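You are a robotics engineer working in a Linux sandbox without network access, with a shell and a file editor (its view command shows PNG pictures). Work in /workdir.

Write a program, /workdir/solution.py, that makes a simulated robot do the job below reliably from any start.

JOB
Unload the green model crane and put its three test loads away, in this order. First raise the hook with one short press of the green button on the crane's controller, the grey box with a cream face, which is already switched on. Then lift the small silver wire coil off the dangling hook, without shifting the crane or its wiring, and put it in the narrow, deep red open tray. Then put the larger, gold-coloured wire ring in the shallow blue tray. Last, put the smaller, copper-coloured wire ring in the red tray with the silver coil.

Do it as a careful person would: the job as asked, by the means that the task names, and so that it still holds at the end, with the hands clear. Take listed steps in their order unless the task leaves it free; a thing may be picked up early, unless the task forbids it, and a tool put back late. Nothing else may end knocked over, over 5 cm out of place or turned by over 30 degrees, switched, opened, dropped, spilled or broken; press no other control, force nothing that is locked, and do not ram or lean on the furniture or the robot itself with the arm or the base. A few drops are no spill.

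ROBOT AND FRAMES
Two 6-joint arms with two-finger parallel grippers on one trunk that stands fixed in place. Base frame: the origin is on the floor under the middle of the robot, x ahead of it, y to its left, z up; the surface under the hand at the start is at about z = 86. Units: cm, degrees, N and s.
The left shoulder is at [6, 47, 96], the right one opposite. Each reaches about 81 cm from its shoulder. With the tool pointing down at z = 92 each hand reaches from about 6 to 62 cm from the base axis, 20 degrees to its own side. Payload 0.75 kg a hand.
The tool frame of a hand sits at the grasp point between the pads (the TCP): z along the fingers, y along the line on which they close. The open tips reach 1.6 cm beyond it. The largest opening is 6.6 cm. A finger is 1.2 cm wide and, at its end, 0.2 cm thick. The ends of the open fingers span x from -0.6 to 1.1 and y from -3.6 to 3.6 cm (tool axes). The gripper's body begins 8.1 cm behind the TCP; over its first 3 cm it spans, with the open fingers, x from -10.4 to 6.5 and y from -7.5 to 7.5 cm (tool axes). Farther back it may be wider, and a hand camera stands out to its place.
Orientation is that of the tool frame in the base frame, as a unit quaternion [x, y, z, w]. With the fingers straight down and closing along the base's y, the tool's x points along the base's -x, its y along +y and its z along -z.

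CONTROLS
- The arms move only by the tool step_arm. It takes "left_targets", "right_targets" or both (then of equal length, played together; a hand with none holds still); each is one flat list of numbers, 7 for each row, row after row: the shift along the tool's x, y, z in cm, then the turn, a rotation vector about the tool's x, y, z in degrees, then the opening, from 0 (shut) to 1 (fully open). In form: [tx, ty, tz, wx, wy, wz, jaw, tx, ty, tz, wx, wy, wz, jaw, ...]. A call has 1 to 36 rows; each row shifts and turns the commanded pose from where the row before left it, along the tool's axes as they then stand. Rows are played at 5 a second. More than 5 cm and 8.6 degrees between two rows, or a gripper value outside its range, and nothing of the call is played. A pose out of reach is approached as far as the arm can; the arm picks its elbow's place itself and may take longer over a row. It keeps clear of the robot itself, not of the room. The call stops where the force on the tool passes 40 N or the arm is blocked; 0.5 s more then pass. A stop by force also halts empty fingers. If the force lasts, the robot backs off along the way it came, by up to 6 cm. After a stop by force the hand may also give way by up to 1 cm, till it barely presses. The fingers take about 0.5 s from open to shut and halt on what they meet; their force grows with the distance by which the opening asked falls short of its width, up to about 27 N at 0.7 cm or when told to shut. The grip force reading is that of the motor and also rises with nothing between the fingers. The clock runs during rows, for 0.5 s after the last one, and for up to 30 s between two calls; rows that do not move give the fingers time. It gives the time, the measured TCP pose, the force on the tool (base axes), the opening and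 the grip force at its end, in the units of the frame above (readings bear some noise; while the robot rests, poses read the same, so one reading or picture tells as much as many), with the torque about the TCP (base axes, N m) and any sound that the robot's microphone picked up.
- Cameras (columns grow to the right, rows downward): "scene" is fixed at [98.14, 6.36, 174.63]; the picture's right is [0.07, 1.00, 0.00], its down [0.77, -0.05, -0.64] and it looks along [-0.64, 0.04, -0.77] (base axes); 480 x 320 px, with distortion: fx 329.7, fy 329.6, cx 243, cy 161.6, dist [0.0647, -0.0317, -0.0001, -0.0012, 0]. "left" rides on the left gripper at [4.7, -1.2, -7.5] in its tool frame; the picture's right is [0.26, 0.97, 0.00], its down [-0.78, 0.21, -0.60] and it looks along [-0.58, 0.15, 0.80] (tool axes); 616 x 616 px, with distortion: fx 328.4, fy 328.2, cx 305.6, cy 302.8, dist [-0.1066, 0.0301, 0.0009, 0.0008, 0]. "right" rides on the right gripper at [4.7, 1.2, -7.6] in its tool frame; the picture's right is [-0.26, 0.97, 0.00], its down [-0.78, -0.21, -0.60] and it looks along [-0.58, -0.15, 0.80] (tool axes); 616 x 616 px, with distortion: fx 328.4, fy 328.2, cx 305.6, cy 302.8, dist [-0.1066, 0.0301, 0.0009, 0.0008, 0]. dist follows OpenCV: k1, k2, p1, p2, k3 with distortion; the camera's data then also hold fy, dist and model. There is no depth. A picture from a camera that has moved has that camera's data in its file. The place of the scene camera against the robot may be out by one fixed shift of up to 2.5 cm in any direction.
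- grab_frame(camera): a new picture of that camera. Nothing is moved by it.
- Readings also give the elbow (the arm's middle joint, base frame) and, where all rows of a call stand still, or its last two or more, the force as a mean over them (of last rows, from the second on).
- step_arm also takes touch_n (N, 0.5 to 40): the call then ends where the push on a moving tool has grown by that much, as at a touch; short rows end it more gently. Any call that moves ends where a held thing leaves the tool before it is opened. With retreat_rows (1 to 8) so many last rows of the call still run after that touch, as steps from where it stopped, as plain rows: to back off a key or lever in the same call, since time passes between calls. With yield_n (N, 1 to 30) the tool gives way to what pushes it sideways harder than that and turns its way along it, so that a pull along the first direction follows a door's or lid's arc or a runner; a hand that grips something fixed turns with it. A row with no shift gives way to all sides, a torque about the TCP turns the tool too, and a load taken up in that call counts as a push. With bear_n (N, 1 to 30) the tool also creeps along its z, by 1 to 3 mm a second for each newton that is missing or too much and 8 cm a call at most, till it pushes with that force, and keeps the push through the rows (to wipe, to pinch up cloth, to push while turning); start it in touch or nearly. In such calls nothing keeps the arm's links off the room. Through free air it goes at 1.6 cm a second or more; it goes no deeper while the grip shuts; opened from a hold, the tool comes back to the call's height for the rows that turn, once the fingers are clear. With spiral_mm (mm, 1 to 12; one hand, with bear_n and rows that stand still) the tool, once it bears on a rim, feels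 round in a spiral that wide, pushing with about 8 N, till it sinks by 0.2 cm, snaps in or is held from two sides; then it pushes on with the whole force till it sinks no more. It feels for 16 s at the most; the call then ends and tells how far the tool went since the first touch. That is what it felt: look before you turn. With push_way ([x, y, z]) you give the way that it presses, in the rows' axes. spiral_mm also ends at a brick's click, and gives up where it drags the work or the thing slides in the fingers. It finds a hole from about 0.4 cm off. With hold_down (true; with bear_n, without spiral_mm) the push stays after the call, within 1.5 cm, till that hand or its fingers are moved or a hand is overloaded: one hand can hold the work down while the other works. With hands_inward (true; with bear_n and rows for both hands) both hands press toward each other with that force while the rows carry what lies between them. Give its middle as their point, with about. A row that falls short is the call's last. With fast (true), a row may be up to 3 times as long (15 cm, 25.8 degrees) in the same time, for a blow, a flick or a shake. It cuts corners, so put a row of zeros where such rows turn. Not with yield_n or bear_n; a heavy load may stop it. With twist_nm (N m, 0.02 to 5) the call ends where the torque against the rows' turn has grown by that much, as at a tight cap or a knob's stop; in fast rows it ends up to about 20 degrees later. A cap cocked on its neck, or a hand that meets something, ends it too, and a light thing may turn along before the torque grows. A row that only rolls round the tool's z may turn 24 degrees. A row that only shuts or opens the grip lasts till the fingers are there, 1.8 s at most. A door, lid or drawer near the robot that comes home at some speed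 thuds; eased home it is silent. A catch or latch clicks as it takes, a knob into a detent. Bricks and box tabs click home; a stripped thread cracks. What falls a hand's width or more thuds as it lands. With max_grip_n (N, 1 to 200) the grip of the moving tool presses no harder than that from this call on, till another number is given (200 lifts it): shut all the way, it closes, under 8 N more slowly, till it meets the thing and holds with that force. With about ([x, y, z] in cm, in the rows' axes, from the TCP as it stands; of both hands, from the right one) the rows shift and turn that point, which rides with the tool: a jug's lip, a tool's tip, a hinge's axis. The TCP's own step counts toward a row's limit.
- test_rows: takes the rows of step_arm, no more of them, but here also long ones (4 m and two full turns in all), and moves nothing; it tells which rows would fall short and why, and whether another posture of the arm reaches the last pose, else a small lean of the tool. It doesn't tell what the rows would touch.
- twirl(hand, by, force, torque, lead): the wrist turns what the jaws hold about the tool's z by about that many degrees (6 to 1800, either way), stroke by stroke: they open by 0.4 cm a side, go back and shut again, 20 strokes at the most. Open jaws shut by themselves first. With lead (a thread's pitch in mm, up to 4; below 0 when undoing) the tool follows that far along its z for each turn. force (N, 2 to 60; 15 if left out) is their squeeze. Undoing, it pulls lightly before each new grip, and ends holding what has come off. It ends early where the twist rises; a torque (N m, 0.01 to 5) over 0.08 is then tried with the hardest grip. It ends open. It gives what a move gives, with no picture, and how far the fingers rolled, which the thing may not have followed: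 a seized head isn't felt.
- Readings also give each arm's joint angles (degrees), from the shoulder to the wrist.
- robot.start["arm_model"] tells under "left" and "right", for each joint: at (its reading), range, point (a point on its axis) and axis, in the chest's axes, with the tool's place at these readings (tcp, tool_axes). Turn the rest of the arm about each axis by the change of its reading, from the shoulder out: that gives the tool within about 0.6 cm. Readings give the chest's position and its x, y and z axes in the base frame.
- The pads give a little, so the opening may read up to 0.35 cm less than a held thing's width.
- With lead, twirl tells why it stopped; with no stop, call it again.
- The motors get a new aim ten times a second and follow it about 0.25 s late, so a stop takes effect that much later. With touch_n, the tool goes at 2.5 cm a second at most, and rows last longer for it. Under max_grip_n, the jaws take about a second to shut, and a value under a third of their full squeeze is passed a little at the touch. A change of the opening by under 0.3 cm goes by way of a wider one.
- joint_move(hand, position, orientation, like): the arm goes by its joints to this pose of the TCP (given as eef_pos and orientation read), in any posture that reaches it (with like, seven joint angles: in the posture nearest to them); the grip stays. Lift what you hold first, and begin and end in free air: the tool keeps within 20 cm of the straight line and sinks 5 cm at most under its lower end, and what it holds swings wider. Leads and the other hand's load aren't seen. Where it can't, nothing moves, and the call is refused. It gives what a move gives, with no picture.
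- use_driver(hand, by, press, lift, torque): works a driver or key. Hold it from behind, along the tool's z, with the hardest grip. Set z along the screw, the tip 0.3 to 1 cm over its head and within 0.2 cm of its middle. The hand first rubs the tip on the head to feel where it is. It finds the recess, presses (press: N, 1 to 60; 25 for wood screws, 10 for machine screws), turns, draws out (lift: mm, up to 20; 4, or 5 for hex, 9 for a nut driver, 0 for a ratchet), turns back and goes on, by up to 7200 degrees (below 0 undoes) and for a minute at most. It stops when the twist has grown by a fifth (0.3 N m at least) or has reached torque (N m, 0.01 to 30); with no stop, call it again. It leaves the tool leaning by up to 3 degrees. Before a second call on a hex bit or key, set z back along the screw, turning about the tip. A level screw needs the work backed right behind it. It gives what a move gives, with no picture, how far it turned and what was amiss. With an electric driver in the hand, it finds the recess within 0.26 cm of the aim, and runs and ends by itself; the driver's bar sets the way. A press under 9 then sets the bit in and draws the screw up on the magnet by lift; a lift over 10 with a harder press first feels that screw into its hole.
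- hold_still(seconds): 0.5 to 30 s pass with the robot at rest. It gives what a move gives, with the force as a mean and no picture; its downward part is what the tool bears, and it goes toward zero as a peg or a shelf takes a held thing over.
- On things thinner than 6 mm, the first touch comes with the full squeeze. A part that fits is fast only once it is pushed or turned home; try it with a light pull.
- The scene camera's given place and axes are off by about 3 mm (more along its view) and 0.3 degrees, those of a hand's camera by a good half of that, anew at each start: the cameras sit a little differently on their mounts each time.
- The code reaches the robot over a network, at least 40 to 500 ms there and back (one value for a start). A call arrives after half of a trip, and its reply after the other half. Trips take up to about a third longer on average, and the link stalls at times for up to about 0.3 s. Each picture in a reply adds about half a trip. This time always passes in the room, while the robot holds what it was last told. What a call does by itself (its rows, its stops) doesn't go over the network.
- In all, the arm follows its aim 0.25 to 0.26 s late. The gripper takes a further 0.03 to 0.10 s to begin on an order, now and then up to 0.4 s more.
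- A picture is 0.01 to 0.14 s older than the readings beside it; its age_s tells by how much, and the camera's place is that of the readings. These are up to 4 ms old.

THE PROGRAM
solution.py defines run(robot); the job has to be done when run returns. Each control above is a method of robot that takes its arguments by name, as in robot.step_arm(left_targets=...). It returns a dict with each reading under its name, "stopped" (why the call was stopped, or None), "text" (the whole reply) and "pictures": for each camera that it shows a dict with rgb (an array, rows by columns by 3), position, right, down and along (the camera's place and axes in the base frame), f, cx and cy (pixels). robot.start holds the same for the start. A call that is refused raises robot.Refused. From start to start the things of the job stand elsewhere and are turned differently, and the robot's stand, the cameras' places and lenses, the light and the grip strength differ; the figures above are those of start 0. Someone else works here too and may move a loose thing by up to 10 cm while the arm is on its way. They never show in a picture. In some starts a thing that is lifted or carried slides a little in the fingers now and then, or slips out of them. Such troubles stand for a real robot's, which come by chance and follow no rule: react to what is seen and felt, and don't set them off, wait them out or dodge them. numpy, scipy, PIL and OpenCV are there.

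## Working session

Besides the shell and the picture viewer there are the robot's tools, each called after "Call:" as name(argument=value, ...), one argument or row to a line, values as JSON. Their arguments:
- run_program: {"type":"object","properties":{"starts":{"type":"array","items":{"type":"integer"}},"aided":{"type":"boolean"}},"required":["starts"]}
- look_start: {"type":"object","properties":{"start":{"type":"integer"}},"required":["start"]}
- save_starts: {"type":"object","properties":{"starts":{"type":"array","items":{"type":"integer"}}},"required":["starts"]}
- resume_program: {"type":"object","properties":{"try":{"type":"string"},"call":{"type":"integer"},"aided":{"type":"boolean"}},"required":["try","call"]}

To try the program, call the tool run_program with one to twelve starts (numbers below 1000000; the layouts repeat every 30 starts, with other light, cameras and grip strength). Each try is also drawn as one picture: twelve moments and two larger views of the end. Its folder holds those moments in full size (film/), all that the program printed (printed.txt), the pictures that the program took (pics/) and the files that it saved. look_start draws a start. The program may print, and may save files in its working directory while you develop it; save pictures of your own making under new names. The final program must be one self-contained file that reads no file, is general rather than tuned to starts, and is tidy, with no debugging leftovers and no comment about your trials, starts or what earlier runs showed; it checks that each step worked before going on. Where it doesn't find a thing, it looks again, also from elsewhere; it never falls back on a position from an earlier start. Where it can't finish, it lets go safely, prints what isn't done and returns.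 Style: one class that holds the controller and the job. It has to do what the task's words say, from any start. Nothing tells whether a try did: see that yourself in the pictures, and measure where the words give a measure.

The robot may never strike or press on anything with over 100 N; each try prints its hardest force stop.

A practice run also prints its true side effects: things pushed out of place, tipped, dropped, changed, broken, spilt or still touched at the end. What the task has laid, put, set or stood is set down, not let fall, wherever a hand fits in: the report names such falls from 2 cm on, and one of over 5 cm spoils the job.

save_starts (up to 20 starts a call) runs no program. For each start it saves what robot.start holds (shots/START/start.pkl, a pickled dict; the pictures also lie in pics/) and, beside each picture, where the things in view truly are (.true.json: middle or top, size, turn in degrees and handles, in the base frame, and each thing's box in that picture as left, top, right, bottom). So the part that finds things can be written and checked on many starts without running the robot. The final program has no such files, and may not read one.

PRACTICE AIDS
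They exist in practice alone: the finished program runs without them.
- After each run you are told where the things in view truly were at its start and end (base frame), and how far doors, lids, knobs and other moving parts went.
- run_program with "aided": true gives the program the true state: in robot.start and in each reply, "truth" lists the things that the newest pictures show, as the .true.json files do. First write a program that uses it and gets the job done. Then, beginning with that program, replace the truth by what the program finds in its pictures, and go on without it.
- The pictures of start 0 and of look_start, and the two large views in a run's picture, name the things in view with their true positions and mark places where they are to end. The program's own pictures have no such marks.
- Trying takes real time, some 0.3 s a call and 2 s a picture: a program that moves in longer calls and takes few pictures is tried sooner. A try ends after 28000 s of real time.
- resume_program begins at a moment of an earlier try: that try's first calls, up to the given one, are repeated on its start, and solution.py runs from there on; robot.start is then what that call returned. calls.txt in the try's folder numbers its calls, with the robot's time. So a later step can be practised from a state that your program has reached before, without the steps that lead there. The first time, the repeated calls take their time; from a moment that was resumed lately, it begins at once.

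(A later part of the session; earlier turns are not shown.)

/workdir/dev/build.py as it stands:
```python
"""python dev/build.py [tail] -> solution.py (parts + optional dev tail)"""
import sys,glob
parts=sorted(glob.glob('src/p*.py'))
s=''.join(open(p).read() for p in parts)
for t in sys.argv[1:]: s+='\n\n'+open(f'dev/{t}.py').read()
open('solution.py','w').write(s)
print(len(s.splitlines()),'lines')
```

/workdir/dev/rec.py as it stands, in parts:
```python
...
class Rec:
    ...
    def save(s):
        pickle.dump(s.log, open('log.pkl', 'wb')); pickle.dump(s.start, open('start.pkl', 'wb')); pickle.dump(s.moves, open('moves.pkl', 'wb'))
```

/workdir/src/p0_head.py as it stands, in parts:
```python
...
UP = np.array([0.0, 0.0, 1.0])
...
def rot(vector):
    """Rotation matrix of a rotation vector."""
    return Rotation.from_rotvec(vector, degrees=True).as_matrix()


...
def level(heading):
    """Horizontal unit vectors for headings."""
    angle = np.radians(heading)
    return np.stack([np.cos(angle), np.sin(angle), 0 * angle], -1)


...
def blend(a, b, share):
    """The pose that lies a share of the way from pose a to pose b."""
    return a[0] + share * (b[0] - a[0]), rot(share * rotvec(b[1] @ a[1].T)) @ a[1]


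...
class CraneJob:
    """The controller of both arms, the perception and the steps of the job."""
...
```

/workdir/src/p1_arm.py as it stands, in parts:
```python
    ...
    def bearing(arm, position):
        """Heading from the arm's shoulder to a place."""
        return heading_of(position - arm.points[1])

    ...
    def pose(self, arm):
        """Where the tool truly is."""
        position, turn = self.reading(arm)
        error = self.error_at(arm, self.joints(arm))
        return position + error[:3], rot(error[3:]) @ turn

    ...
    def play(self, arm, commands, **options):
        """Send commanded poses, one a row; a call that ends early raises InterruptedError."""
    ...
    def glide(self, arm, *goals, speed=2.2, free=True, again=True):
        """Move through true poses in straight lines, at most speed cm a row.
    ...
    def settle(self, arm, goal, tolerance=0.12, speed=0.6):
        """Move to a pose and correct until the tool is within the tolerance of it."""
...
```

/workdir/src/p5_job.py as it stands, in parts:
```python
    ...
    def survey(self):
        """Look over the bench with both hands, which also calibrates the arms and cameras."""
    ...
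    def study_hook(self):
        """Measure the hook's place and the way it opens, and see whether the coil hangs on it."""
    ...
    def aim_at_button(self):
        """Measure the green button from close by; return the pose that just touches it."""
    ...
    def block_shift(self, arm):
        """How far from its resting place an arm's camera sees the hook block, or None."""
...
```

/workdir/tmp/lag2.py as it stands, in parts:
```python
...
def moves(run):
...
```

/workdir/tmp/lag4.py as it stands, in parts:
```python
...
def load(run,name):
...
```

```bash
cd /workdir; for s in 151 153; do cat runs/022_start$s/printed.txt; head -c 300 runs/022_start$s/calls.txt; grep -n -i -B2 -A2 "stop" runs/022_start$s/calls.txt | cut -c1-260 | head -20; done
python - <<'E'
import pickle,numpy as np
np.set_printoptions(suppress=True,precision=2,linewidth=170)
for d,i in (('016_start90',26),('013_start34',27),('012_start3',26),('015_start83',26)):
    M=pickle.load(open(f'runs/{d}/moves.pkl','rb'))
    print(d, np.reshape(M[i][1]['left_targets'],(-1,7))[:,:3].round(2).tolist())
    print(M[i-1][2]['left_eef_pos'],M[i-1][2]['left_force'],M[i-1][2]['left_joint angles'])
    print('\n'.join(l for l in M[i][2]['text'].splitlines() if not l.startswith(('right','chest'))))
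E
```

```text
The press was cut short: stopped in row 4 (left hand): the force on the tool passed its limit at 40 N (the readings are from after the stop); the commanded pose is now the measured one
Done: raise the hook
Done: put the silver load in the red tray
Done: put the gold load in the blue tray
Done: put the copper load in the red tray
1 4.7 s step_arm
2 5.8 s step_arm
3 7.8 s step_arm
4 7.9 s grab_frame
5 11.4 s step_arm
6 11.6 s grab_frame
7 14.4 s step_arm
8 14.6 s grab_frame
9 18.5 s step_arm
10 18.7 s grab_frame
11 21.9 s step_arm
12 22.1 s grab_frame
13 25.0 s step_arm
14 25.2 s grab_frame
15 27.1 s step_arm
16 28.6 s step_aThe press was cut short: stopped in row 4 (left hand): the force on the tool passed its limit at 40 N (the readings are from after the stop); the commanded pose is now the measured one
Done: raise the hook
Done: put the silver load in the red tray
Done: put the gold load in the blue tray
Done: put the copper load in the red tray
1 5.0 s step_arm
2 6.3 s step_arm
3 8.6 s step_arm
4 8.8 s grab_frame
5 12.6 s step_arm
6 12.8 s grab_frame
7 15.9 s step_arm
8 16.1 s grab_frame
9 20.2 s step_arm
10 20.4 s grab_frame
11 23.4 s step_arm
12 23.6 s grab_frame
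13 26.7 s step_arm
14 26.9 s grab_frame
15 29.0 s step_arm
16 30.5 s step_a016_start90 [[0.39, 0.04, 1.02], [0.39, 0.04, 1.02], [0.0, 0.0, 0.0], [0.0, 0.0, 0.0], [0.0, 0.0, 0.0], [-1.59, -0.11, -4.21], [0.0, 0.0, 0.0], [0.0, 0.0, 0.0], [0.0, 0.0, 0.0]]
[54.21, 9.98, 93.3] [3.2, -2.7, 5.2] [37.5, 39.7, 0.0, 56.7, 0.1, 62.3, 3.8]
time_s: 88.7
left_eef_pos: [54.17, 9.69, 92.23]
left_orientation: [0.287, 0.939, -0.069, 0.177]
left_force: [11.1, -9.4, 5.1]
left_wrist_torque: [0.2, 0.29, 0.06]
left_gripper_width: 0.01
left_grip_force: 0.6
left_joint angles: [37.7, 39.9, 0.0, 58.6, 0.3, 59.7, 3.5]
left_elbow: [24.9, 32.53, 115.21]
left joints allow a turn about the tool's z of: [180.0, -170.0]
heard: click, click
stops so far: 1, the hardest at 40 N
stopped in row 4 (left hand): the force on the tool passed its limit at 40 N (the readings are from after the stop); the commanded pose is now the measured one
013_start34 [[0.46, 0.13, 1.32], [0.46, 0.13, 1.32], [0.0, 0.0, 0.0], [0.0, 0.0, 0.0], [0.0, 0.0, 0.0], [-0.89, -0.24, -2.75], [-0.89, -0.24, -2.75], [0.0, 0.0, 0.0], [0.0, 0.0, 0.0], [0.0, 0.0, 0.0]]
[54.27, 14.75, 93.96] [12.6, -8.7, 5.5] [32.4, 36.5, 0.0, 60.2, 4.3, 66.9, -0.5]
time_s: 96.2
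left_eef_pos: [54.2, 14.64, 92.62]
left_orientation: [0.27, 0.95, -0.076, 0.133]
left_force: [-0.1, 0.9, 0.2]
left_wrist_torque: [-0.09, -0.16, -0.01]
left_gripper_width: 0.02
left_grip_force: 0.3
left_joint angles: [32.5, 36.3, 0.0, 63.2, 4.4, 63.4, -0.6]
left_elbow: [25.15, 34.85, 116.52]
left joints allow a turn about the tool's z of: [170.0, -170.0]
heard: click
stops so far: 1, the hardest at 40 N
stopped in row 4 (left hand): the force on the tool passed its limit at 40 N (the readings are from after the stop); the commanded pose is now the measured one
012_start3 [[0.32, -0.01, 1.11], [0.32, -0.01, 1.11], [0.0, 0.0, 0.0], [0.0, 0.0, 0.0], [-0.75, 0.01, -2.55], [-0.75, 0.01, -2.55], [0.0, 0.0, 0.0], [0.0, 0.0, 0.0], [0.0, 0.0, 0.0]]
[49.27, 9.78, 93.33] [13.0, -10.0, 3.8] [40.6, 34.7, 0.0, 64.3, 0.2, 65.1, 0.0]
time_s: 81.7
left_eef_pos: [49.23, 9.82, 95.6]
left_orientation: [0.347, 0.929, -0.046, 0.122]
left_force: [-7.4, 6.7, -7.6]
left_mean force: [-6.97, 5.97, -7.16]
left_wrist_torque: [-0.23, -0.4, -0.04]
left_gripper_width: 0.04
left_grip_force: 23.9
left_joint angles: [40.6, 34.7, 0.0, 59.9, 0.2, 70.4, -0.5]
left_elbow: [22.55, 32.54, 117.14]
left joints allow a turn about the tool's z of: [170.0, -170.0]
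heard: click, click, click
015_start83 [[0.29, -0.01, 1.08], [0.29, -0.01, 1.08], [0.0, 0.0, 0.0], [0.0, 0.0, 0.0], [0.0, 0.0, 0.0], [-1.12, 0.04, -4.36], [0.0, 0.0, 0.0], [0.0, 0.0, 0.0], [0.0, 0.0, 0.0]]
[49.32, 14.78, 93.26] [2.7, -2.1, 5.0] [36.9, 28.8, 0.0, 74.4, -0.8, 62.0, 2.0]
time_s: 89.2
left_eef_pos: [49.12, 14.93, 93.84]
left_orientation: [0.3, 0.947, -0.032, 0.111]
left_force: [-7.8, 5.6, -5.7]
left_mean force: [-7.98, 5.95, -5.57]
left_wrist_torque: [-0.23, -0.28, -0.03]
left_gripper_width: 0.0
left_grip_force: 15.4
left_joint angles: [36.9, 29.1, 0.0, 72.4, -0.8, 65.3, 2.0]
left_elbow: [21.75, 35.16, 119.47]
left joints allow a turn about the tool's z of: [170.0, -170.0]
heard: click
```

```bash
cd /workdir; cat > dev/ex11.py <<'E'
def swung(arm, pose, depth):
    lever = pose[0] - arm.points[1]
    turn = rot(np.degrees(depth) * np.cross(UP, lever) / (lever[:2] @ lever[:2]))
    return arm.points[1] + turn @ lever, turn @ pose[1]

def run(robot):
    r = Rec(robot); J = r.job = CraneJob(r); f = open('notes.txt', 'w')
    J.survey(); J.study_hook(); arm = J.left
    position, turn = J.aim_at_button()
    S = [(1.8, 0.0), (1.4, 0.4), (1.0, 0.5)]; k = int(abs(robot.start['left_eef_pos'][0]) * 100) % 3
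    for os, oe in S[k:] + S[:k]:
        J.settle(arm, (position + 1.8 * UP, turn), 0.15)
        a = J.pose(arm)[0] - position
        p, t = swung(arm, arm.command, 1.9); pre = (p - 0.45 * UP, t)
        J.play(arm, [blend(arm.command, pre, s) for s in (0.3, 0.55, 0.75, 0.9, 1, 1, 1)])
        f0 = np.array(J.now['left_force']); b = J.pose(arm)[0] - position
        p, t = swung(arm, pre, b[2] + os); pressed = (p - oe * UP, t)
        released = (pressed[0] + 4.7 * UP, pre[1])
        msg = ''
        try: J.play(arm, [blend(pre, pressed, 0.5)] + [pressed] * 4 + [released] * 4)
        except InterruptedError as e: msg = str(e)[:20]
        msg += ' '.join(l for l in J.now['text'].splitlines() if l.startswith(('a touch', 'heard')))
        end = J.pose(arm)[0] - position
        J.glide(arm, (position + 5 * UP, turn))
        shift = J.block_shift(J.right)
        print(os, oe, 'a', a.round(1), 'b', b.round(1), 'f0', f0.round(0), 'end', end.round(1), 'rise', None if shift is None else shift[2].round(2), msg[:150], file=f, flush=True)
        if shift is not None: J.things['block'][2] += shift[2]
    r.save()
E
python dev/build.py rec ex11
```

```text
1509 lines
```

Call:
run_program(
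  starts=[151,153,90,92,100],
)

```text
start 151: the program ran to its end; ended at 109 s after 58 calls; force stops 0; side effects: none; picture: runs/025_start151/film.png
truly, at the start (base frame, cm): hook up button middle [54.2, 15.0, 90.3], slid to -0.0 (shut 0.0, open 0.3); solder coil middle [62.3, -5.5, 91.7], turned -118.0 degrees; small red tray middle [35.0, -11.0, 87.0], turned -133.0 degrees; brass wire coil middle [42.7, -22.0, 86.2], turned -90.0 degrees; blue load tray middle [32.1, -2.8, 86.4], turned 163.0 degrees; copper wire coil middle [47.7, -12.0, 86.2], turned -90.0 degrees; blue shop towel middle [37.3, 61.3, 86.1]; crane controller plug middle [55.3, 69.0, 90.3], turned -90.0 degrees; crane controller cord middle [51.7, 50.1, 87.0]; hoist line middle [62.3, -5.5, 96.3], slid to 0.0 (shut -4.4, open 6.9); crane hook middle [62.3, -5.5, 93.7], turned to -0.0 degrees (shut -100.0, open 100.0); connector box middle [60.2, -5.9, 88.0], turned -85.0 degrees; soldering iron rest middle [67.1, 54.0, 88.3], turned -90.0 degrees; steel rule middle [62.3, -16.7, 86.0], turned -77.0 degrees; crane boom middle [67.0, -10.4, 95.2], turned to -0.0 degrees (shut 0.0, open 360.0); soldering iron middle [67.6, 54.0, 89.7], turned 180.0 degrees
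truly, at the end (base frame, cm): hook up button middle [54.2, 15.0, 90.3], slid to -0.0 (shut 0.0, open 0.3); solder coil middle [62.3, -5.5, 95.7], turned -118.0 degrees; blue load tray middle [32.1, -2.8, 86.4], turned 163.0 degrees; copper wire coil middle [47.7, -12.0, 86.2], turned -90.0 degrees; crane hook middle [62.3, -5.5, 97.7], turned to -0.0 degrees (shut -100.0, open 100.0); hoist line middle [62.3, -5.5, 100.3], slid to -4.01 (shut -4.4, open 6.9); hook down button middle [54.2, 12.0, 90.3], slid to -0.0 (shut 0.0, open 0.3); speed dial middle [57.7, 12.5, 90.7], turned to -0.0 degrees (shut -60.0, open 60.0); swing right button middle [54.2, 19.4, 90.3], slid to -0.0 (shut 0.0, open 0.3); crane controller middle [55.8, 17.2, 88.0], turned -90.0 degrees; crane boom middle [67.0, -10.4, 95.2], turned to -0.0 degrees (shut 0.0, open 360.0); swing left button middle [54.2, 22.4, 90.3], slid to -0.0 (shut 0.0, open 0.3); crane power switch middle [57.9, 22.1, 90.3], turned to 12.0 degrees (shut -12.0, open 12.0); connector box middle [60.2, -5.9, 88.0], turned -85.0 degrees; model crane middle [66.4, -12.0, 89.8], turned -90.0 degrees; dark red supply wire middle [64.9, -5.6, 88.7]
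truly, parts that move: hook up button slides from 0 (shut) to 3 (open) mm: -0 at the start, -0 to -0 on the way, -0 at the end; hoist line slides from -44 (shut) to 69 (open) mm: 0 at the start, -40.1 to 0 on the way, -40.1 at the end; crane hook turns from -100 (shut) to 100 (open) degrees: -0 at the start, -0 to -0 on the way, -0 at the end; crane boom turns from 0 (shut) to 360 (open) degrees: -0 at the start, -0 to -0 on the way, -0 at the end; swing left button slides from 0 (shut) to 3 (open) mm: -0 at the start, -0 to -0 on the way, -0 at the end; swing right button slides from 0 (shut) to 3 (open) mm: -0 at the start, -0 to -0 on the way, -0 at the end; crane power switch turns from -12 (shut) to 12 (open) degrees: 12 at the start, 12 to 12 on the way, 12 at the end; hook down button slides from 0 (shut) to 3 (open) mm: -0 at the start, -0 to -0 on the way, -0 at the end

start 153: the program ran to its end; ended at 113 s after 58 calls; force stops 0; side effects: none; picture: runs/025_start153/film.png
truly, at the start (base frame, cm): hook up button middle [49.2, 10.0, 90.3], slid to -0.0 (shut 0.0, open 0.3); solder coil middle [57.3, -10.5, 91.7], turned -118.0 degrees; small red tray middle [40.5, -2.0, 87.0], turned -164.0 degrees; brass wire coil middle [37.7, -27.0, 86.2], turned -90.0 degrees; blue load tray middle [43.8, -11.9, 86.4], turned -142.0 degrees; copper wire coil middle [42.7, -17.0, 86.2], turned -90.0 degrees; hook down button middle [49.2, 7.0, 90.3], slid to -0.0 (shut 0.0, open 0.3); swing right button middle [49.2, 14.4, 90.3], slid to -0.0 (shut 0.0, open 0.3); speed dial middle [52.7, 7.5, 90.7], turned to -0.0 degrees (shut -60.0, open 60.0); swing left button middle [49.2, 17.4, 90.3], slid to -0.0 (shut 0.0, open 0.3);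 crane controller middle [50.8, 12.2, 88.0], turned -90.0 degrees; control cable middle [51.7, -2.7, 86.3]; hoist line middle [57.3, -10.5, 96.3], slid to 0.0 (shut -4.4, open 6.9); crane power switch middle [52.9, 17.1, 90.3], turned to 12.0 degrees (shut -12.0, open 12.0); crane hook middle [57.3, -10.5, 93.7], turned to -0.0 degrees (shut -100.0, open 100.0); connector box middle [55.2, -10.9, 88.0], turned -85.0 degrees
truly, at the end (base frame, cm): hook up button middle [49.2, 10.0, 90.3], slid to -0.0 (shut 0.0, open 0.3); solder coil middle [57.3, -10.5, 95.9], turned -118.0 degrees; small red tray middle [40.5, -2.0, 87.0], turned -164.0 degrees; blue load tray middle [43.8, -11.9, 86.4], turned -142.0 degrees; copper wire coil middle [42.7, -17.0, 86.2], turned -90.0 degrees; crane hook middle [57.3, -10.5, 97.9], turned to -0.0 degrees (shut -100.0, open 100.0); hoist line middle [57.3, -10.5, 100.5], slid to -4.16 (shut -4.4, open 6.9); hook down button middle [49.2, 7.0, 90.3], slid to -0.0 (shut 0.0, open 0.3); speed dial middle [52.7, 7.5, 90.7], turned to -0.0 degrees (shut -60.0, open 60.0); swing right button middle [49.2, 14.4, 90.3], slid to -0.0 (shut 0.0, open 0.3); crane controller middle [50.8, 12.2, 88.0], turned -90.0 degrees; crane boom middle [62.0, -15.4, 95.2], turned to -0.0 degrees (shut 0.0, open 360.0); swing left button middle [49.2, 17.4, 90.3], slid to -0.0 (shut 0.0, open 0.3); crane power switch middle [52.9, 17.1, 90.3], turned to 12.0 degrees (shut -12.0, open 12.0); connector box middle [55.2, -10.9, 88.0], turned -85.0 degrees; model crane middle [61.4, -17.0, 89.8], turned -90.0 degrees
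truly, parts that move: hook up button slides from 0 (shut) to 3 (open) mm: -0 at the start, -0 to -0 on the way, -0 at the end; hook down button slides from 0 (shut) to 3 (open) mm: -0 at the start, -0 to -0 on the way, -0 at the end; swing right button slides from 0 (shut) to 3 (open) mm: -0 at the start, -0 to -0 on the way, -0 at the end; speed dial turns from -60 (shut) to 60 (open) degrees: -0 at the start, -0 to -0 on the way, -0 at the end; swing left button slides from 0 (shut) to 3 (open) mm: -0 at the start, -0 to -0 on the way, -0 at the end; hoist line slides from -44 (shut) to 69 (open) mm: 0 at the start, -41.6 to 0 on the way, -41.6 at the end; crane power switch turns from -12 (shut) to 12 (open) degrees: 12 at the start, 12 to 12 on the way, 12 at the end; crane hook turns from -100 (shut) to 100 (open) degrees: -0 at the start, -0 to -0 on the way, -0 at the end

start 90: the program ran to its end; ended at 112 s after 58 calls; force stops 0; side effects: none; picture: runs/025_start90/film.png
truly, at the start (base frame, cm): hook up button middle [54.2, 10.0, 90.3], slid to -0.0 (shut 0.0, open 0.3); small red tray middle [31.1, -9.6, 87.0], turned 2.0 degrees; brass wire coil middle [42.7, -27.0, 86.2], turned -90.0 degrees; blue load tray middle [41.5, -10.3, 86.4], turned -47.0 degrees; copper wire coil middle [47.7, -17.0, 86.2], turned -90.0 degrees; blue shop towel middle [37.3, 56.3, 86.1]; crane controller plug middle [55.3, 64.0, 90.3], turned -90.0 degrees; crane controller cord middle [51.7, 45.1, 87.0]; steel rule middle [62.3, -21.7, 86.0], turned -77.0 degrees; crane boom middle [67.0, -15.4, 95.2], turned to -0.0 degrees (shut 0.0, open 360.0); soldering iron rest middle [67.1, 49.0, 88.3], turned -90.0 degrees; connector box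 middle [60.2, -10.9, 88.0], turned -85.0 degrees; soldering iron middle [67.6, 49.0, 89.7], turned 180.0 degrees; solder reel middle [73.0, 61.0, 87.4], turned -90.0 degrees; model crane middle [66.4, -17.0, 89.8], turned -90.0 degrees; big flat screwdriver middle [68.0, -34.8, 87.5], turned 63.0 degrees
truly, at the end (base frame, cm): hook up button middle [54.2, 10.0, 90.3], slid to -0.0 (shut 0.0, open 0.3); solder coil middle [62.3, -10.5, 95.6], turned -118.0 degrees; small red tray middle [31.1, -9.6, 87.0], turned 2.0 degrees; blue load tray middle [41.5, -10.3, 86.4], turned -47.0 degrees; copper wire coil middle [47.7, -17.0, 86.2], turned -90.0 degrees; crane hook middle [62.3, -10.5, 97.6], turned to -0.0 degrees (shut -100.0, open 100.0); hoist line middle [62.3, -10.5, 100.2], slid to -3.92 (shut -4.4, open 6.9); hook down button middle [54.2, 7.0, 90.3], slid to -0.0 (shut 0.0, open 0.3); speed dial middle [57.7, 7.5, 90.7], turned to -0.0 degrees (shut -60.0, open 60.0); swing right button middle [54.2, 14.4, 90.3], slid to -0.0 (shut 0.0, open 0.3); crane controller middle [55.8, 12.2, 88.0], turned -90.0 degrees; swing left button middle [54.2, 17.4, 90.3], slid to -0.0 (shut 0.0, open 0.3); crane boom middle [67.0, -15.4, 95.2], turned to -0.0 degrees (shut 0.0, open 360.0); crane power switch middle [57.9, 17.1, 90.3], turned to 12.0 degrees (shut -12.0, open 12.0); connector box middle [60.2, -10.9, 88.0], turned -85.0 degrees; model crane middle [66.4, -17.0, 89.8], turned -90.0 degrees
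truly, parts that move: hook up button slides from 0 (shut) to 3 (open) mm: -0 at the start, -0 to -0 on the way, -0 at the end; crane boom turns from 0 (shut) to 360 (open) degrees: -0 at the start, -0 to -0 on the way, -0 at the end; swing left button slides from 0 (shut) to 3 (open) mm: -0 at the start, -0 to -0 on the way, -0 at the end; swing right button slides from 0 (shut) to 3 (open) mm: -0 at the start, -0 to -0 on the way, -0 at the end; crane power switch turns from -12 (shut) to 12 (open) degrees: 12 at the start, 12 to 12 on the way, 12 at the end; hoist line slides from -44 (shut) to 69 (open) mm: 0 at the start, -39.2 to 0 on the way, -39.2 at the end; crane hook turns from -100 (shut) to 100 (open) degrees: -0 at the start, -0 to -0 on the way, -0 at the end; hook down button slides from 0 (shut) to 3 (open) mm: -0 at the start, -0 to -0 on the way, -0 at the end

start 92: the program ran to its end; ended at 126 s after 59 calls; force stops 0; side effects: none; picture: runs/025_start92/film.png
truly, at the start (base frame, cm): hook up button middle [54.2, 5.0, 90.3], slid to -0.0 (shut 0.0, open 0.3); solder coil middle [62.3, -15.5, 91.7], turned -118.0 degrees; small red tray middle [33.5, -7.6, 87.0], turned 10.0 degrees; brass wire coil middle [42.7, -32.0, 86.2], turned -90.0 degrees; blue load tray middle [42.5, -12.6, 86.4], turned 114.0 degrees; copper wire coil middle [47.7, -22.0, 86.2], turned -90.0 degrees; crane controller plug middle [55.3, 59.0, 90.3], turned -90.0 degrees; blue shop towel middle [37.3, 51.3, 86.1]; crane controller cord middle [51.7, 40.1, 87.0]; steel rule middle [62.3, -26.7, 86.0], turned -77.0 degrees; connector box middle [60.2, -15.9, 88.0], turned -85.0 degrees; crane boom middle [67.0, -20.4, 95.2], turned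 to -0.0 degrees (shut 0.0, open 360.0); model crane middle [66.4, -22.0, 89.8], turned -90.0 degrees; slewing gear middle [66.2, -20.1, 88.1], turned to -0.0 degrees (shut 0.0, open 360.0); control cable middle [56.7, -7.7, 86.3]; driver board middle [62.2, -13.1, 87.0], turned -90.0 degrees
truly, at the end (base frame, cm): hook up button middle [54.2, 5.0, 90.3], slid to -0.0 (shut 0.0, open 0.3); solder coil middle [62.3, -15.5, 95.6], turned -118.0 degrees; brass wire coil middle [42.7, -32.0, 86.2], turned -90.0 degrees; copper wire coil middle [47.7, -22.0, 86.2], turned -90.0 degrees; hoist line middle [62.3, -15.5, 100.2], slid to -3.84 (shut -4.4, open 6.9); crane hook middle [62.3, -15.5, 97.6], turned to -0.0 degrees (shut -100.0, open 100.0); hook down button middle [54.2, 2.0, 90.3], slid to -0.0 (shut 0.0, open 0.3); speed dial middle [57.7, 2.5, 90.7], turned to -0.0 degrees (shut -60.0, open 60.0); swing right button middle [54.2, 9.4, 90.3], slid to -0.0 (shut 0.0, open 0.3); crane controller middle [55.8, 7.2, 88.0], turned -90.0 degrees; swing left button middle [54.2, 12.4, 90.3], slid to -0.0 (shut 0.0, open 0.3); crane power switch middle [57.9, 12.1, 90.3], turned to 12.0 degrees (shut -12.0, open 12.0); crane boom middle [67.0, -20.4, 95.2], turned to -0.0 degrees (shut 0.0, open 360.0); connector box middle [60.2, -15.9, 88.0], turned -85.0 degrees; model crane middle [66.4, -22.0, 89.8], turned -90.0 degrees; dark red supply wire middle [64.9, -15.7, 88.7]
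truly, parts that move: hook up button slides from 0 (shut) to 3 (open) mm: -0 at the start, -0 to -0 on the way, -0 at the end; crane boom turns from 0 (shut) to 360 (open) degrees: -0 at the start, -0 to -0 on the way, -0 at the end; slewing gear turns from 0 (shut) to 360 (open) degrees: -0 at the start, -0 to -0 on the way, -0 at the end; hook down button slides from 0 (shut) to 3 (open) mm: -0 at the start, -0 to -0 on the way, -0 at the end; swing left button slides from 0 (shut) to 3 (open) mm: -0 at the start, -0 to -0 on the way, -0 at the end; hoist line slides from -44 (shut) to 69 (open) mm: 0 at the start, -38.4 to 0 on the way, -38.4 at the end; crane hook turns from -100 (shut) to 100 (open) degrees: -0 at the start, -0 to -0 on the way, -0 at the end; swing right button slides from 0 (shut) to 3 (open) mm: -0 at the start, -0 to -0 on the way, -0 at the end

start 100: the program ran to its end; ended at 126 s after 60 calls; force stops 1, the hardest at 40 N; side effects: none; picture: runs/025_start100/film.png
truly, at the start (base frame, cm): hook up button middle [54.2, 10.0, 90.3], slid to -0.0 (shut 0.0, open 0.3); solder coil middle [62.3, -10.5, 91.7], turned -118.0 degrees; small red tray middle [35.7, 5.0, 87.0], turned -120.0 degrees; brass wire coil middle [42.7, -27.0, 86.2], turned -90.0 degrees; blue load tray middle [31.4, -9.3, 86.4], turned -20.0 degrees; copper wire coil middle [47.7, -17.0, 86.2], turned -90.0 degrees; blue shop towel middle [37.3, 56.3, 86.1]; crane controller plug middle [55.3, 64.0, 90.3], turned -90.0 degrees; crane controller cord middle [51.7, 45.1, 87.0]; connector box middle [60.2, -10.9, 88.0], turned -85.0 degrees; steel rule middle [62.3, -21.7, 86.0], turned -77.0 degrees; crane boom middle [67.0,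 -15.4, 95.2], turned to -0.0 degrees (shut 0.0, open 360.0); soldering iron rest middle [67.1, 49.0, 88.3], turned -90.0 degrees; solder reel middle [73.0, 61.0, 87.4], turned -90.0 degrees; soldering iron middle [67.7, 49.0, 89.7], turned 180.0 degrees; model crane middle [66.4, -17.0, 89.8], turned -90.0 degrees
truly, at the end (base frame, cm): hook up button middle [54.2, 9.9, 90.3], slid to -0.0 (shut 0.0, open 0.3); solder coil middle [62.3, -10.5, 96.0], turned -118.0 degrees; small red tray middle [35.7, 5.0, 87.0], turned -120.0 degrees; blue load tray middle [31.4, -9.3, 86.4], turned -20.0 degrees; copper wire coil middle [47.7, -17.0, 86.2], turned -90.0 degrees; crane hook middle [62.3, -10.5, 98.0], turned to -0.0 degrees (shut -100.0, open 100.0); hoist line middle [62.3, -10.5, 100.6], slid to -4.3 (shut -4.4, open 6.9); hook down button middle [54.2, 6.9, 90.3], slid to -0.0 (shut 0.0, open 0.3); speed dial middle [57.7, 7.4, 90.7], turned to 0.0 degrees (shut -60.0, open 60.0); swing right button middle [54.2, 14.3, 90.3], slid to -0.0 (shut 0.0, open 0.3); crane controller middle [55.8, 12.1, 88.0], turned -90.0 degrees; swing left button middle [54.2, 17.3, 90.3], slid to -0.0 (shut 0.0, open 0.3); crane boom middle [67.0, -15.4, 95.2], turned to -0.0 degrees (shut 0.0, open 360.0); crane power switch middle [57.9, 17.1, 90.3], turned to 12.0 degrees (shut -12.0, open 12.0); connector box middle [60.2, -10.9, 88.0], turned -85.0 degrees; model crane middle [66.4, -17.0, 89.8], turned -90.0 degrees
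truly, parts that move: hook up button slides from 0 (shut) to 3 (open) mm: -0 at the start, -0 to 3 on the way, -0 at the end; crane boom turns from 0 (shut) to 360 (open) degrees: -0 at the start, -0 to -0 on the way, -0 at the end; swing left button slides from 0 (shut) to 3 (open) mm: -0 at the start, -0 to -0 on the way, -0 at the end; swing right button slides from 0 (shut) to 3 (open) mm: -0 at the start, -0 to -0 on the way, -0 at the end; crane power switch turns from -12 (shut) to 12 (open) degrees: 12 at the start, 12 to 12 on the way, 12 at the end; hoist line slides from -44 (shut) to 69 (open) mm: 0 at the start, -43 to 0 on the way, -43 at the end; crane hook turns from -100 (shut) to 100 (open) degrees: -0 at the start, -0 to -0 on the way, -0 at the end; hook down button slides from 0 (shut) to 3 (open) mm: -0 at the start, -0 to -0 on the way, -0 at the end
```

```bash
cd /workdir; for d in runs/025*; do echo == $d; cat $d/notes.txt; done
```

```text
== runs/025_start100
1.0 0.5 a [ 0.1 -0.   1.7] b [ 0.1 -0.   1.1] f0 [ 3. -3.  6.] end [ 0.2  0.1 -0.5] rise 2.23 stopped in row 4 (leheard: click
1.8 0.0 a [0.1 0.  1.9] b [ 0.  -0.   0.6] f0 [-8.  5.  1.] end [-0.1  0.3  0.5] rise 1.34 heard: click
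1.4 0.4 a [ 0.  -0.1  1.9] b [ 0.1 -0.1  1.1] f0 [ 3. -2.  7.] end [-0.3  0.3  0.1] rise 0.67 heard: click, click
== runs/025_start151
1.4 0.4 a [-0.   0.1  1.7] b [ 0.1 -0.   0.7] f0 [-3.  2.  5.] end [-0.2  0.2  0.3] rise 1.34 heard: click
1.0 0.5 a [-0.  -0.   1.8] b [-0.  -0.   0.6] f0 [-14.  10.  -1.] end [-0.2  0.1  0.8] rise 1.19 heard: click
1.8 0.0 a [-0.  -0.   1.9] b [ 0.  -0.   0.8] f0 [-4.  4.  3.] end [-0.4  0.3  0.2] rise 1.48 heard: click
== runs/025_start153
1.4 0.4 a [-0.   0.1  1.7] b [-0.1  0.1  0.5] f0 [-7.  7.  1.] end [-0.6  0.5  0.3] rise 1.39 heard: click, click, click
1.0 0.5 a [-0.1  0.   1.7] b [0.  0.  0.7] f0 [ 2. -2.  6.] end [-0.3  0.3  0.4] rise 1.33 heard: click
1.8 0.0 a [ 0.1 -0.   1.7] b [0.  0.  0.6] f0 [-4.  3.  2.] end [-0.5  0.2  0.4] rise 1.41 heard: click, click
== runs/025_start90
1.4 0.4 a [0.1 0.  1.8] b [ 0.  -0.   0.7] f0 [-0.  0.  5.] end [-0.2  0.2  0.7] rise 1.31 heard: click
1.0 0.5 a [ 0.  -0.1  1.9] b [-0.1  0.   0.6] f0 [-16.  13.  -2.] end [-0.1  0.1  1.5] rise 1.19 heard: click
1.8 0.0 a [-0.  -0.   1.7] b [-0.1  0.   0.7] f0 [-14.  12.  -1.] end [-0.3  0.2  0.4] rise 1.39 heard: click, click
== runs/025_start92
1.4 0.4 a [0.1 0.  1.9] b [0.1 0.  0.9] f0 [-6.  6.  3.] end [-0.3  0.3 -0.1] rise 1.31 heard: click
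1.0 0.5 a [0.  0.  1.9] b [ 0.2 -0.   0.9] f0 [-8.  6.  0.] end [-0.2  0.2  0.3] rise 1.2 heard: click
1.8 0.0 a [ 0.  -0.   1.9] b [ 0.1 -0.1  1.1] f0 [-6.  7.  0.] end [-0.2  0.1  0.4] rise 1.28 heard: click
```

```bash
cd /workdir; cat > dev/ex11.py <<'E'
def run(robot):
    r = Rec(robot); J = r.job = CraneJob(r); f = open('notes.txt', 'w')
    J.survey(); J.study_hook(); arm = J.left
    position, turn = J.aim_at_button()
    out = level(J.bearing(arm, position))
    S = [(1.5, 0.12), (1.5, 0.2), (1.3, 0.12)]; k = int(abs(robot.start['left_eef_pos'][0]) * 100) % 3
    for i, (o, s) in enumerate(S[k:] + S[:k] + [(1.5, 0)] * 2 + S * 2):
        J.settle(arm, (position + 1.6 * UP, turn), 0.2)
        J.glide(arm, (position + 0.7 * UP, turn), speed=0.4, free=False)
        start, lean = arm.command
        F = lambda: np.array([np.dot(J.now['left_force'], out), J.now['left_force'][2]]).round(0)
        f0 = F(); b = J.pose(arm)[0] - position
        pressed = (start - b + o * (s * out - UP), lean)
        released = (pressed[0] + 4.5 * UP, lean)
        msg = ''
        try: J.play(arm, [blend(arm.command, pressed, 0.5)] + [pressed] * (4 if i < 3 else 2) + [released] * (4 if i < 3 else 0))
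        except InterruptedError as e: msg = str(e)[:20]
        msg += ' '.join(l for l in J.now['text'].splitlines() if l.startswith(('a touch', 'heard')))
        end = J.pose(arm)[0] - position; f1 = F()
        J.glide(arm, (position + 5 * UP, turn))
        shift = J.block_shift(J.right) if i < 3 else None
        print(o, s, 'b', np.r_[b @ out, b[2]].round(1), 'f0', f0, 'end', np.r_[end @ out, end[2]].round(1), *(('f', f1) if shift is None else ('rise', shift[2].round(2))), msg[:150].replace('heard: ', ''), file=f, flush=True)
        if shift is not None: J.things['block'][2] += shift[2]
E
python dev/build.py rec ex11
```

```text
1504 lines
```

Call:
run_program(
  starts=[151,153,90,100],
)

```text
start 151: the program ran to its end; ended at 172 s after 91 calls; force stops 0; side effects: none; picture: runs/026_start151/film.png
truly, at the start (base frame, cm): hook up button middle [54.2, 15.0, 90.3], slid to -0.0 (shut 0.0, open 0.3); solder coil middle [62.3, -5.5, 91.7], turned -118.0 degrees; small red tray middle [35.0, -11.0, 87.0], turned -133.0 degrees; brass wire coil middle [42.7, -22.0, 86.2], turned -90.0 degrees; blue load tray middle [32.1, -2.8, 86.4], turned 163.0 degrees; copper wire coil middle [47.7, -12.0, 86.2], turned -90.0 degrees; blue shop towel middle [37.3, 61.3, 86.1]; crane controller plug middle [55.3, 69.0, 90.3], turned -90.0 degrees; crane controller cord middle [51.7, 50.1, 87.0]; hoist line middle [62.3, -5.5, 96.3], slid to 0.0 (shut -4.4, open 6.9); crane hook middle [62.3, -5.5, 93.7], turned to -0.0 degrees (shut -100.0, open 100.0); connector box middle [60.2, -5.9, 88.0], turned -85.0 degrees; soldering iron rest middle [67.1, 54.0, 88.3], turned -90.0 degrees; steel rule middle [62.3, -16.7, 86.0], turned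 -77.0 degrees; crane boom middle [67.0, -10.4, 95.2], turned to -0.0 degrees (shut 0.0, open 360.0); soldering iron middle [67.6, 54.0, 89.7], turned 180.0 degrees
truly, at the end (base frame, cm): hook up button middle [54.2, 15.0, 90.3], slid to -0.0 (shut 0.0, open 0.3); solder coil middle [62.3, -5.5, 96.0], turned -118.0 degrees; blue load tray middle [32.1, -2.8, 86.4], turned 163.0 degrees; copper wire coil middle [47.7, -12.0, 86.2], turned -90.0 degrees; crane hook middle [62.3, -5.5, 98.0], turned to -0.0 degrees (shut -100.0, open 100.0); hoist line middle [62.3, -5.5, 100.6], slid to -4.3 (shut -4.4, open 6.9); hook down button middle [54.2, 12.0, 90.3], slid to -0.0 (shut 0.0, open 0.3); speed dial middle [57.7, 12.5, 90.7], turned to -0.0 degrees (shut -60.0, open 60.0); swing right button middle [54.2, 19.4, 90.3], slid to -0.0 (shut 0.0, open 0.3); crane controller middle [55.8, 17.2, 88.0], turned -90.0 degrees; swing left button middle [54.2, 22.4, 90.3], slid to -0.0 (shut 0.0, open 0.3); crane power switch middle [57.9, 22.1, 90.3], turned to 12.0 degrees (shut -12.0, open 12.0); crane boom middle [67.0, -10.4, 95.2], turned to -0.0 degrees (shut 0.0, open 360.0); connector box middle [60.2, -5.9, 88.0], turned -85.0 degrees; model crane middle [66.4, -12.0, 89.8], turned -90.0 degrees; dark red supply wire middle [64.9, -5.6, 88.7]
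truly, parts that move: hook up button slides from 0 (shut) to 3 (open) mm: -0 at the start, -0 to 3 on the way, -0 at the end; hoist line slides from -44 (shut) to 69 (open) mm: 0 at the start, -43 to 0 on the way, -43 at the end; crane hook turns from -100 (shut) to 100 (open) degrees: -0 at the start, -0 to -0 on the way, -0 at the end; crane boom turns from 0 (shut) to 360 (open) degrees: -0 at the start, -0 to -0 on the way, -0 at the end; swing left button slides from 0 (shut) to 3 (open) mm: -0 at the start, -0 to -0 on the way, -0 at the end; swing right button slides from 0 (shut) to 3 (open) mm: -0 at the start, -0 to -0 on the way, -0 at the end; crane power switch turns from -12 (shut) to 12 (open) degrees: 12 at the start, 12 to 12 on the way, 12 at the end; hook down button slides from 0 (shut) to 3 (open) mm: -0 at the start, -0 to -0 on the way, -0 at the end

start 153: the program ran to its end; ended at 177 s after 89 calls; force stops 1, the hardest at 40 N; side effects: none; picture: runs/026_start153/film.png
truly, at the start (base frame, cm): hook up button middle [49.2, 10.0, 90.3], slid to -0.0 (shut 0.0, open 0.3); solder coil middle [57.3, -10.5, 91.7], turned -118.0 degrees; small red tray middle [40.5, -2.0, 87.0], turned -164.0 degrees; brass wire coil middle [37.7, -27.0, 86.2], turned -90.0 degrees; blue load tray middle [43.8, -11.9, 86.4], turned -142.0 degrees; copper wire coil middle [42.7, -17.0, 86.2], turned -90.0 degrees; hook down button middle [49.2, 7.0, 90.3], slid to -0.0 (shut 0.0, open 0.3); swing right button middle [49.2, 14.4, 90.3], slid to -0.0 (shut 0.0, open 0.3); speed dial middle [52.7, 7.5, 90.7], turned to -0.0 degrees (shut -60.0, open 60.0); swing left button middle [49.2, 17.4, 90.3], slid to -0.0 (shut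 0.0, open 0.3); crane controller middle [50.8, 12.2, 88.0], turned -90.0 degrees; control cable middle [51.7, -2.7, 86.3]; hoist line middle [57.3, -10.5, 96.3], slid to 0.0 (shut -4.4, open 6.9); crane power switch middle [52.9, 17.1, 90.3], turned to 12.0 degrees (shut -12.0, open 12.0); crane hook middle [57.3, -10.5, 93.7], turned to -0.0 degrees (shut -100.0, open 100.0); connector box middle [55.2, -10.9, 88.0], turned -85.0 degrees
truly, at the end (base frame, cm): hook up button middle [49.3, 10.1, 90.3], slid to -0.0 (shut 0.0, open 0.3); solder coil middle [57.3, -10.5, 96.0], turned -118.0 degrees; small red tray middle [40.5, -2.0, 87.0], turned -164.0 degrees; blue load tray middle [43.8, -11.9, 86.4], turned -142.0 degrees; copper wire coil middle [42.7, -17.0, 86.2], turned -90.0 degrees; crane hook middle [57.3, -10.5, 98.0], turned to -0.0 degrees (shut -100.0, open 100.0); hoist line middle [57.3, -10.5, 100.6], slid to -4.3 (shut -4.4, open 6.9); hook down button middle [49.2, 7.1, 90.3], slid to -0.0 (shut 0.0, open 0.3); speed dial middle [52.7, 7.5, 90.7], turned to -0.0 degrees (shut -60.0, open 60.0); swing right button middle [49.4, 14.5, 90.3], slid to -0.0 (shut 0.0, open 0.3); crane controller middle [50.9, 12.2, 88.0], turned -91.0 degrees; swing left button middle [49.4, 17.5, 90.3], slid to -0.0 (shut 0.0, open 0.3); crane boom middle [62.0, -15.4, 95.2], turned to -0.0 degrees (shut 0.0, open 360.0); crane power switch middle [53.1, 17.1, 90.3], turned to 12.0 degrees (shut -12.0, open 12.0); connector box middle [55.2, -10.9, 88.0], turned -85.0 degrees; model crane middle [61.4, -17.0, 89.8], turned -90.0 degrees
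truly, parts that move: hook up button slides from 0 (shut) to 3 (open) mm: -0 at the start, -0 to 3 on the way, -0 at the end; hook down button slides from 0 (shut) to 3 (open) mm: -0 at the start, -0 to -0 on the way, -0 at the end; swing right button slides from 0 (shut) to 3 (open) mm: -0 at the start, -0 to -0 on the way, -0 at the end; speed dial turns from -60 (shut) to 60 (open) degrees: -0 at the start, -0 to -0 on the way, -0 at the end; swing left button slides from 0 (shut) to 3 (open) mm: -0 at the start, -0 to -0 on the way, -0 at the end; hoist line slides from -44 (shut) to 69 (open) mm: 0 at the start, -43 to 0 on the way, -43 at the end; crane power switch turns from -12 (shut) to 12 (open) degrees: 12 at the start, 12 to 12 on the way, 12 at the end; crane hook turns from -100 (shut) to 100 (open) degrees: -0 at the start, -0 to -0 on the way, -0 at the end

start 90: the program ran to its end; ended at 174 s after 89 calls; force stops 0; side effects: none; picture: runs/026_start90/film.png
truly, at the start (base frame, cm): hook up button middle [54.2, 10.0, 90.3], slid to -0.0 (shut 0.0, open 0.3); small red tray middle [31.1, -9.6, 87.0], turned 2.0 degrees; brass wire coil middle [42.7, -27.0, 86.2], turned -90.0 degrees; blue load tray middle [41.5, -10.3, 86.4], turned -47.0 degrees; copper wire coil middle [47.7, -17.0, 86.2], turned -90.0 degrees; blue shop towel middle [37.3, 56.3, 86.1]; crane controller plug middle [55.3, 64.0, 90.3], turned -90.0 degrees; crane controller cord middle [51.7, 45.1, 87.0]; steel rule middle [62.3, -21.7, 86.0], turned -77.0 degrees; crane boom middle [67.0, -15.4, 95.2], turned to -0.0 degrees (shut 0.0, open 360.0); soldering iron rest middle [67.1, 49.0, 88.3], turned -90.0 degrees; connector box middle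 [60.2, -10.9, 88.0], turned -85.0 degrees; soldering iron middle [67.6, 49.0, 89.7], turned 180.0 degrees; solder reel middle [73.0, 61.0, 87.4], turned -90.0 degrees; model crane middle [66.4, -17.0, 89.8], turned -90.0 degrees; big flat screwdriver middle [68.0, -34.8, 87.5], turned 63.0 degrees
truly, at the end (base frame, cm): hook up button middle [54.2, 10.0, 90.3], slid to -0.0 (shut 0.0, open 0.3); solder coil middle [62.3, -10.5, 96.0], turned -118.0 degrees; small red tray middle [31.1, -9.6, 87.0], turned 2.0 degrees; blue load tray middle [41.5, -10.3, 86.4], turned -47.0 degrees; copper wire coil middle [47.7, -17.0, 86.2], turned -90.0 degrees; crane hook middle [62.3, -10.5, 98.0], turned to -0.0 degrees (shut -100.0, open 100.0); hoist line middle [62.3, -10.5, 100.6], slid to -4.3 (shut -4.4, open 6.9); hook down button middle [54.2, 7.0, 90.3], slid to -0.0 (shut 0.0, open 0.3); speed dial middle [57.7, 7.5, 90.7], turned to -0.0 degrees (shut -60.0, open 60.0); swing right button middle [54.2, 14.4, 90.3], slid to -0.0 (shut 0.0, open 0.3); crane controller middle [55.8, 12.2, 88.0], turned -90.0 degrees; swing left button middle [54.2, 17.4, 90.3], slid to -0.0 (shut 0.0, open 0.3); crane boom middle [67.0, -15.4, 95.2], turned to -0.0 degrees (shut 0.0, open 360.0); crane power switch middle [57.9, 17.1, 90.3], turned to 12.0 degrees (shut -12.0, open 12.0); connector box middle [60.2, -10.9, 88.0], turned -85.0 degrees; model crane middle [66.4, -17.0, 89.8], turned -90.0 degrees
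truly, parts that move: hook up button slides from 0 (shut) to 3 (open) mm: -0 at the start, -0 to 3 on the way, -0 at the end; crane boom turns from 0 (shut) to 360 (open) degrees: -0 at the start, -0 to -0 on the way, -0 at the end; swing left button slides from 0 (shut) to 3 (open) mm: -0 at the start, -0 to -0 on the way, -0 at the end; swing right button slides from 0 (shut) to 3 (open) mm: -0 at the start, -0 to -0 on the way, -0 at the end; crane power switch turns from -12 (shut) to 12 (open) degrees: 12 at the start, 12 to 12 on the way, 12 at the end; hoist line slides from -44 (shut) to 69 (open) mm: 0 at the start, -43 to 0 on the way, -43 at the end; crane hook turns from -100 (shut) to 100 (open) degrees: -0 at the start, -0 to -0 on the way, -0 at the end; hook down button slides from 0 (shut) to 3 (open) mm: -0 at the start, -0 to -0 on the way, -0 at the end

start 100: the program ran to its end; ended at 193 s after 92 calls; force stops 1, the hardest at 40 N; side effects: none; picture: runs/026_start100/film.png
truly, at the start (base frame, cm): hook up button middle [54.2, 10.0, 90.3], slid to -0.0 (shut 0.0, open 0.3); solder coil middle [62.3, -10.5, 91.7], turned -118.0 degrees; small red tray middle [35.7, 5.0, 87.0], turned -120.0 degrees; brass wire coil middle [42.7, -27.0, 86.2], turned -90.0 degrees; blue load tray middle [31.4, -9.3, 86.4], turned -20.0 degrees; copper wire coil middle [47.7, -17.0, 86.2], turned -90.0 degrees; blue shop towel middle [37.3, 56.3, 86.1]; crane controller plug middle [55.3, 64.0, 90.3], turned -90.0 degrees; crane controller cord middle [51.7, 45.1, 87.0]; connector box middle [60.2, -10.9, 88.0], turned -85.0 degrees; steel rule middle [62.3, -21.7, 86.0], turned -77.0 degrees; crane boom middle [67.0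, -15.4, 95.2], turned to -0.0 degrees (shut 0.0, open 360.0); soldering iron rest middle [67.1, 49.0, 88.3], turned -90.0 degrees; solder reel middle [73.0, 61.0, 87.4], turned -90.0 degrees; soldering iron middle [67.7, 49.0, 89.7], turned 180.0 degrees; model crane middle [66.4, -17.0, 89.8], turned -90.0 degrees
truly, at the end (base frame, cm): hook up button middle [53.5, 10.9, 90.3], slid to -0.0 (shut 0.0, open 0.3); solder coil middle [62.3, -10.5, 96.0], turned -118.0 degrees; small red tray middle [35.7, 5.0, 87.0], turned -120.0 degrees; blue load tray middle [31.4, -9.3, 86.4], turned -20.0 degrees; copper wire coil middle [47.7, -17.0, 86.2], turned -90.0 degrees; crane hook middle [62.3, -10.5, 98.0], turned to -0.0 degrees (shut -100.0, open 100.0); hoist line middle [62.3, -10.5, 100.6], slid to -4.3 (shut -4.4, open 6.9); speed dial middle [56.7, 8.0, 90.7], turned to -0.0 degrees (shut -60.0, open 60.0); hook down button middle [53.1, 7.9, 90.3], slid to -0.0 (shut 0.0, open 0.3); swing right button middle [54.1, 15.3, 90.3], slid to -0.0 (shut 0.0, open 0.3); crane controller middle [55.4, 12.9, 88.0], turned -97.0 degrees; crane boom middle [67.0, -15.4, 95.2], turned to -0.0 degrees (shut 0.0, open 360.0); swing left button middle [54.5, 18.2, 90.3], slid to -0.0 (shut 0.0, open 0.3); crane power switch middle [58.1, 17.5, 90.3], turned to 12.0 degrees (shut -12.0, open 12.0); connector box middle [60.2, -10.9, 88.0], turned -85.0 degrees; model crane middle [66.4, -17.0, 89.8], turned -90.0 degrees
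truly, parts that move: hook up button slides from 0 (shut) to 3 (open) mm: -0 at the start, -0 to 3 on the way, -0 at the end; crane boom turns from 0 (shut) to 360 (open) degrees: -0 at the start, -0 to -0 on the way, -0 at the end; swing left button slides from 0 (shut) to 3 (open) mm: -0 at the start, -0 to -0 on the way, -0 at the end; swing right button slides from 0 (shut) to 3 (open) mm: -0 at the start, -0 to -0 on the way, -0 at the end; crane power switch turns from -12 (shut) to 12 (open) degrees: 12 at the start, 12 to 12 on the way, 12 at the end; hoist line slides from -44 (shut) to 69 (open) mm: 0 at the start, -43 to 0 on the way, -43 at the end; crane hook turns from -100 (shut) to 100 (open) degrees: -0 at the start, -0 to -0 on the way, -0 at the end; hook down button slides from 0 (shut) to 3 (open) mm: -0 at the start, -0 to -0 on the way, -0 at the end
```

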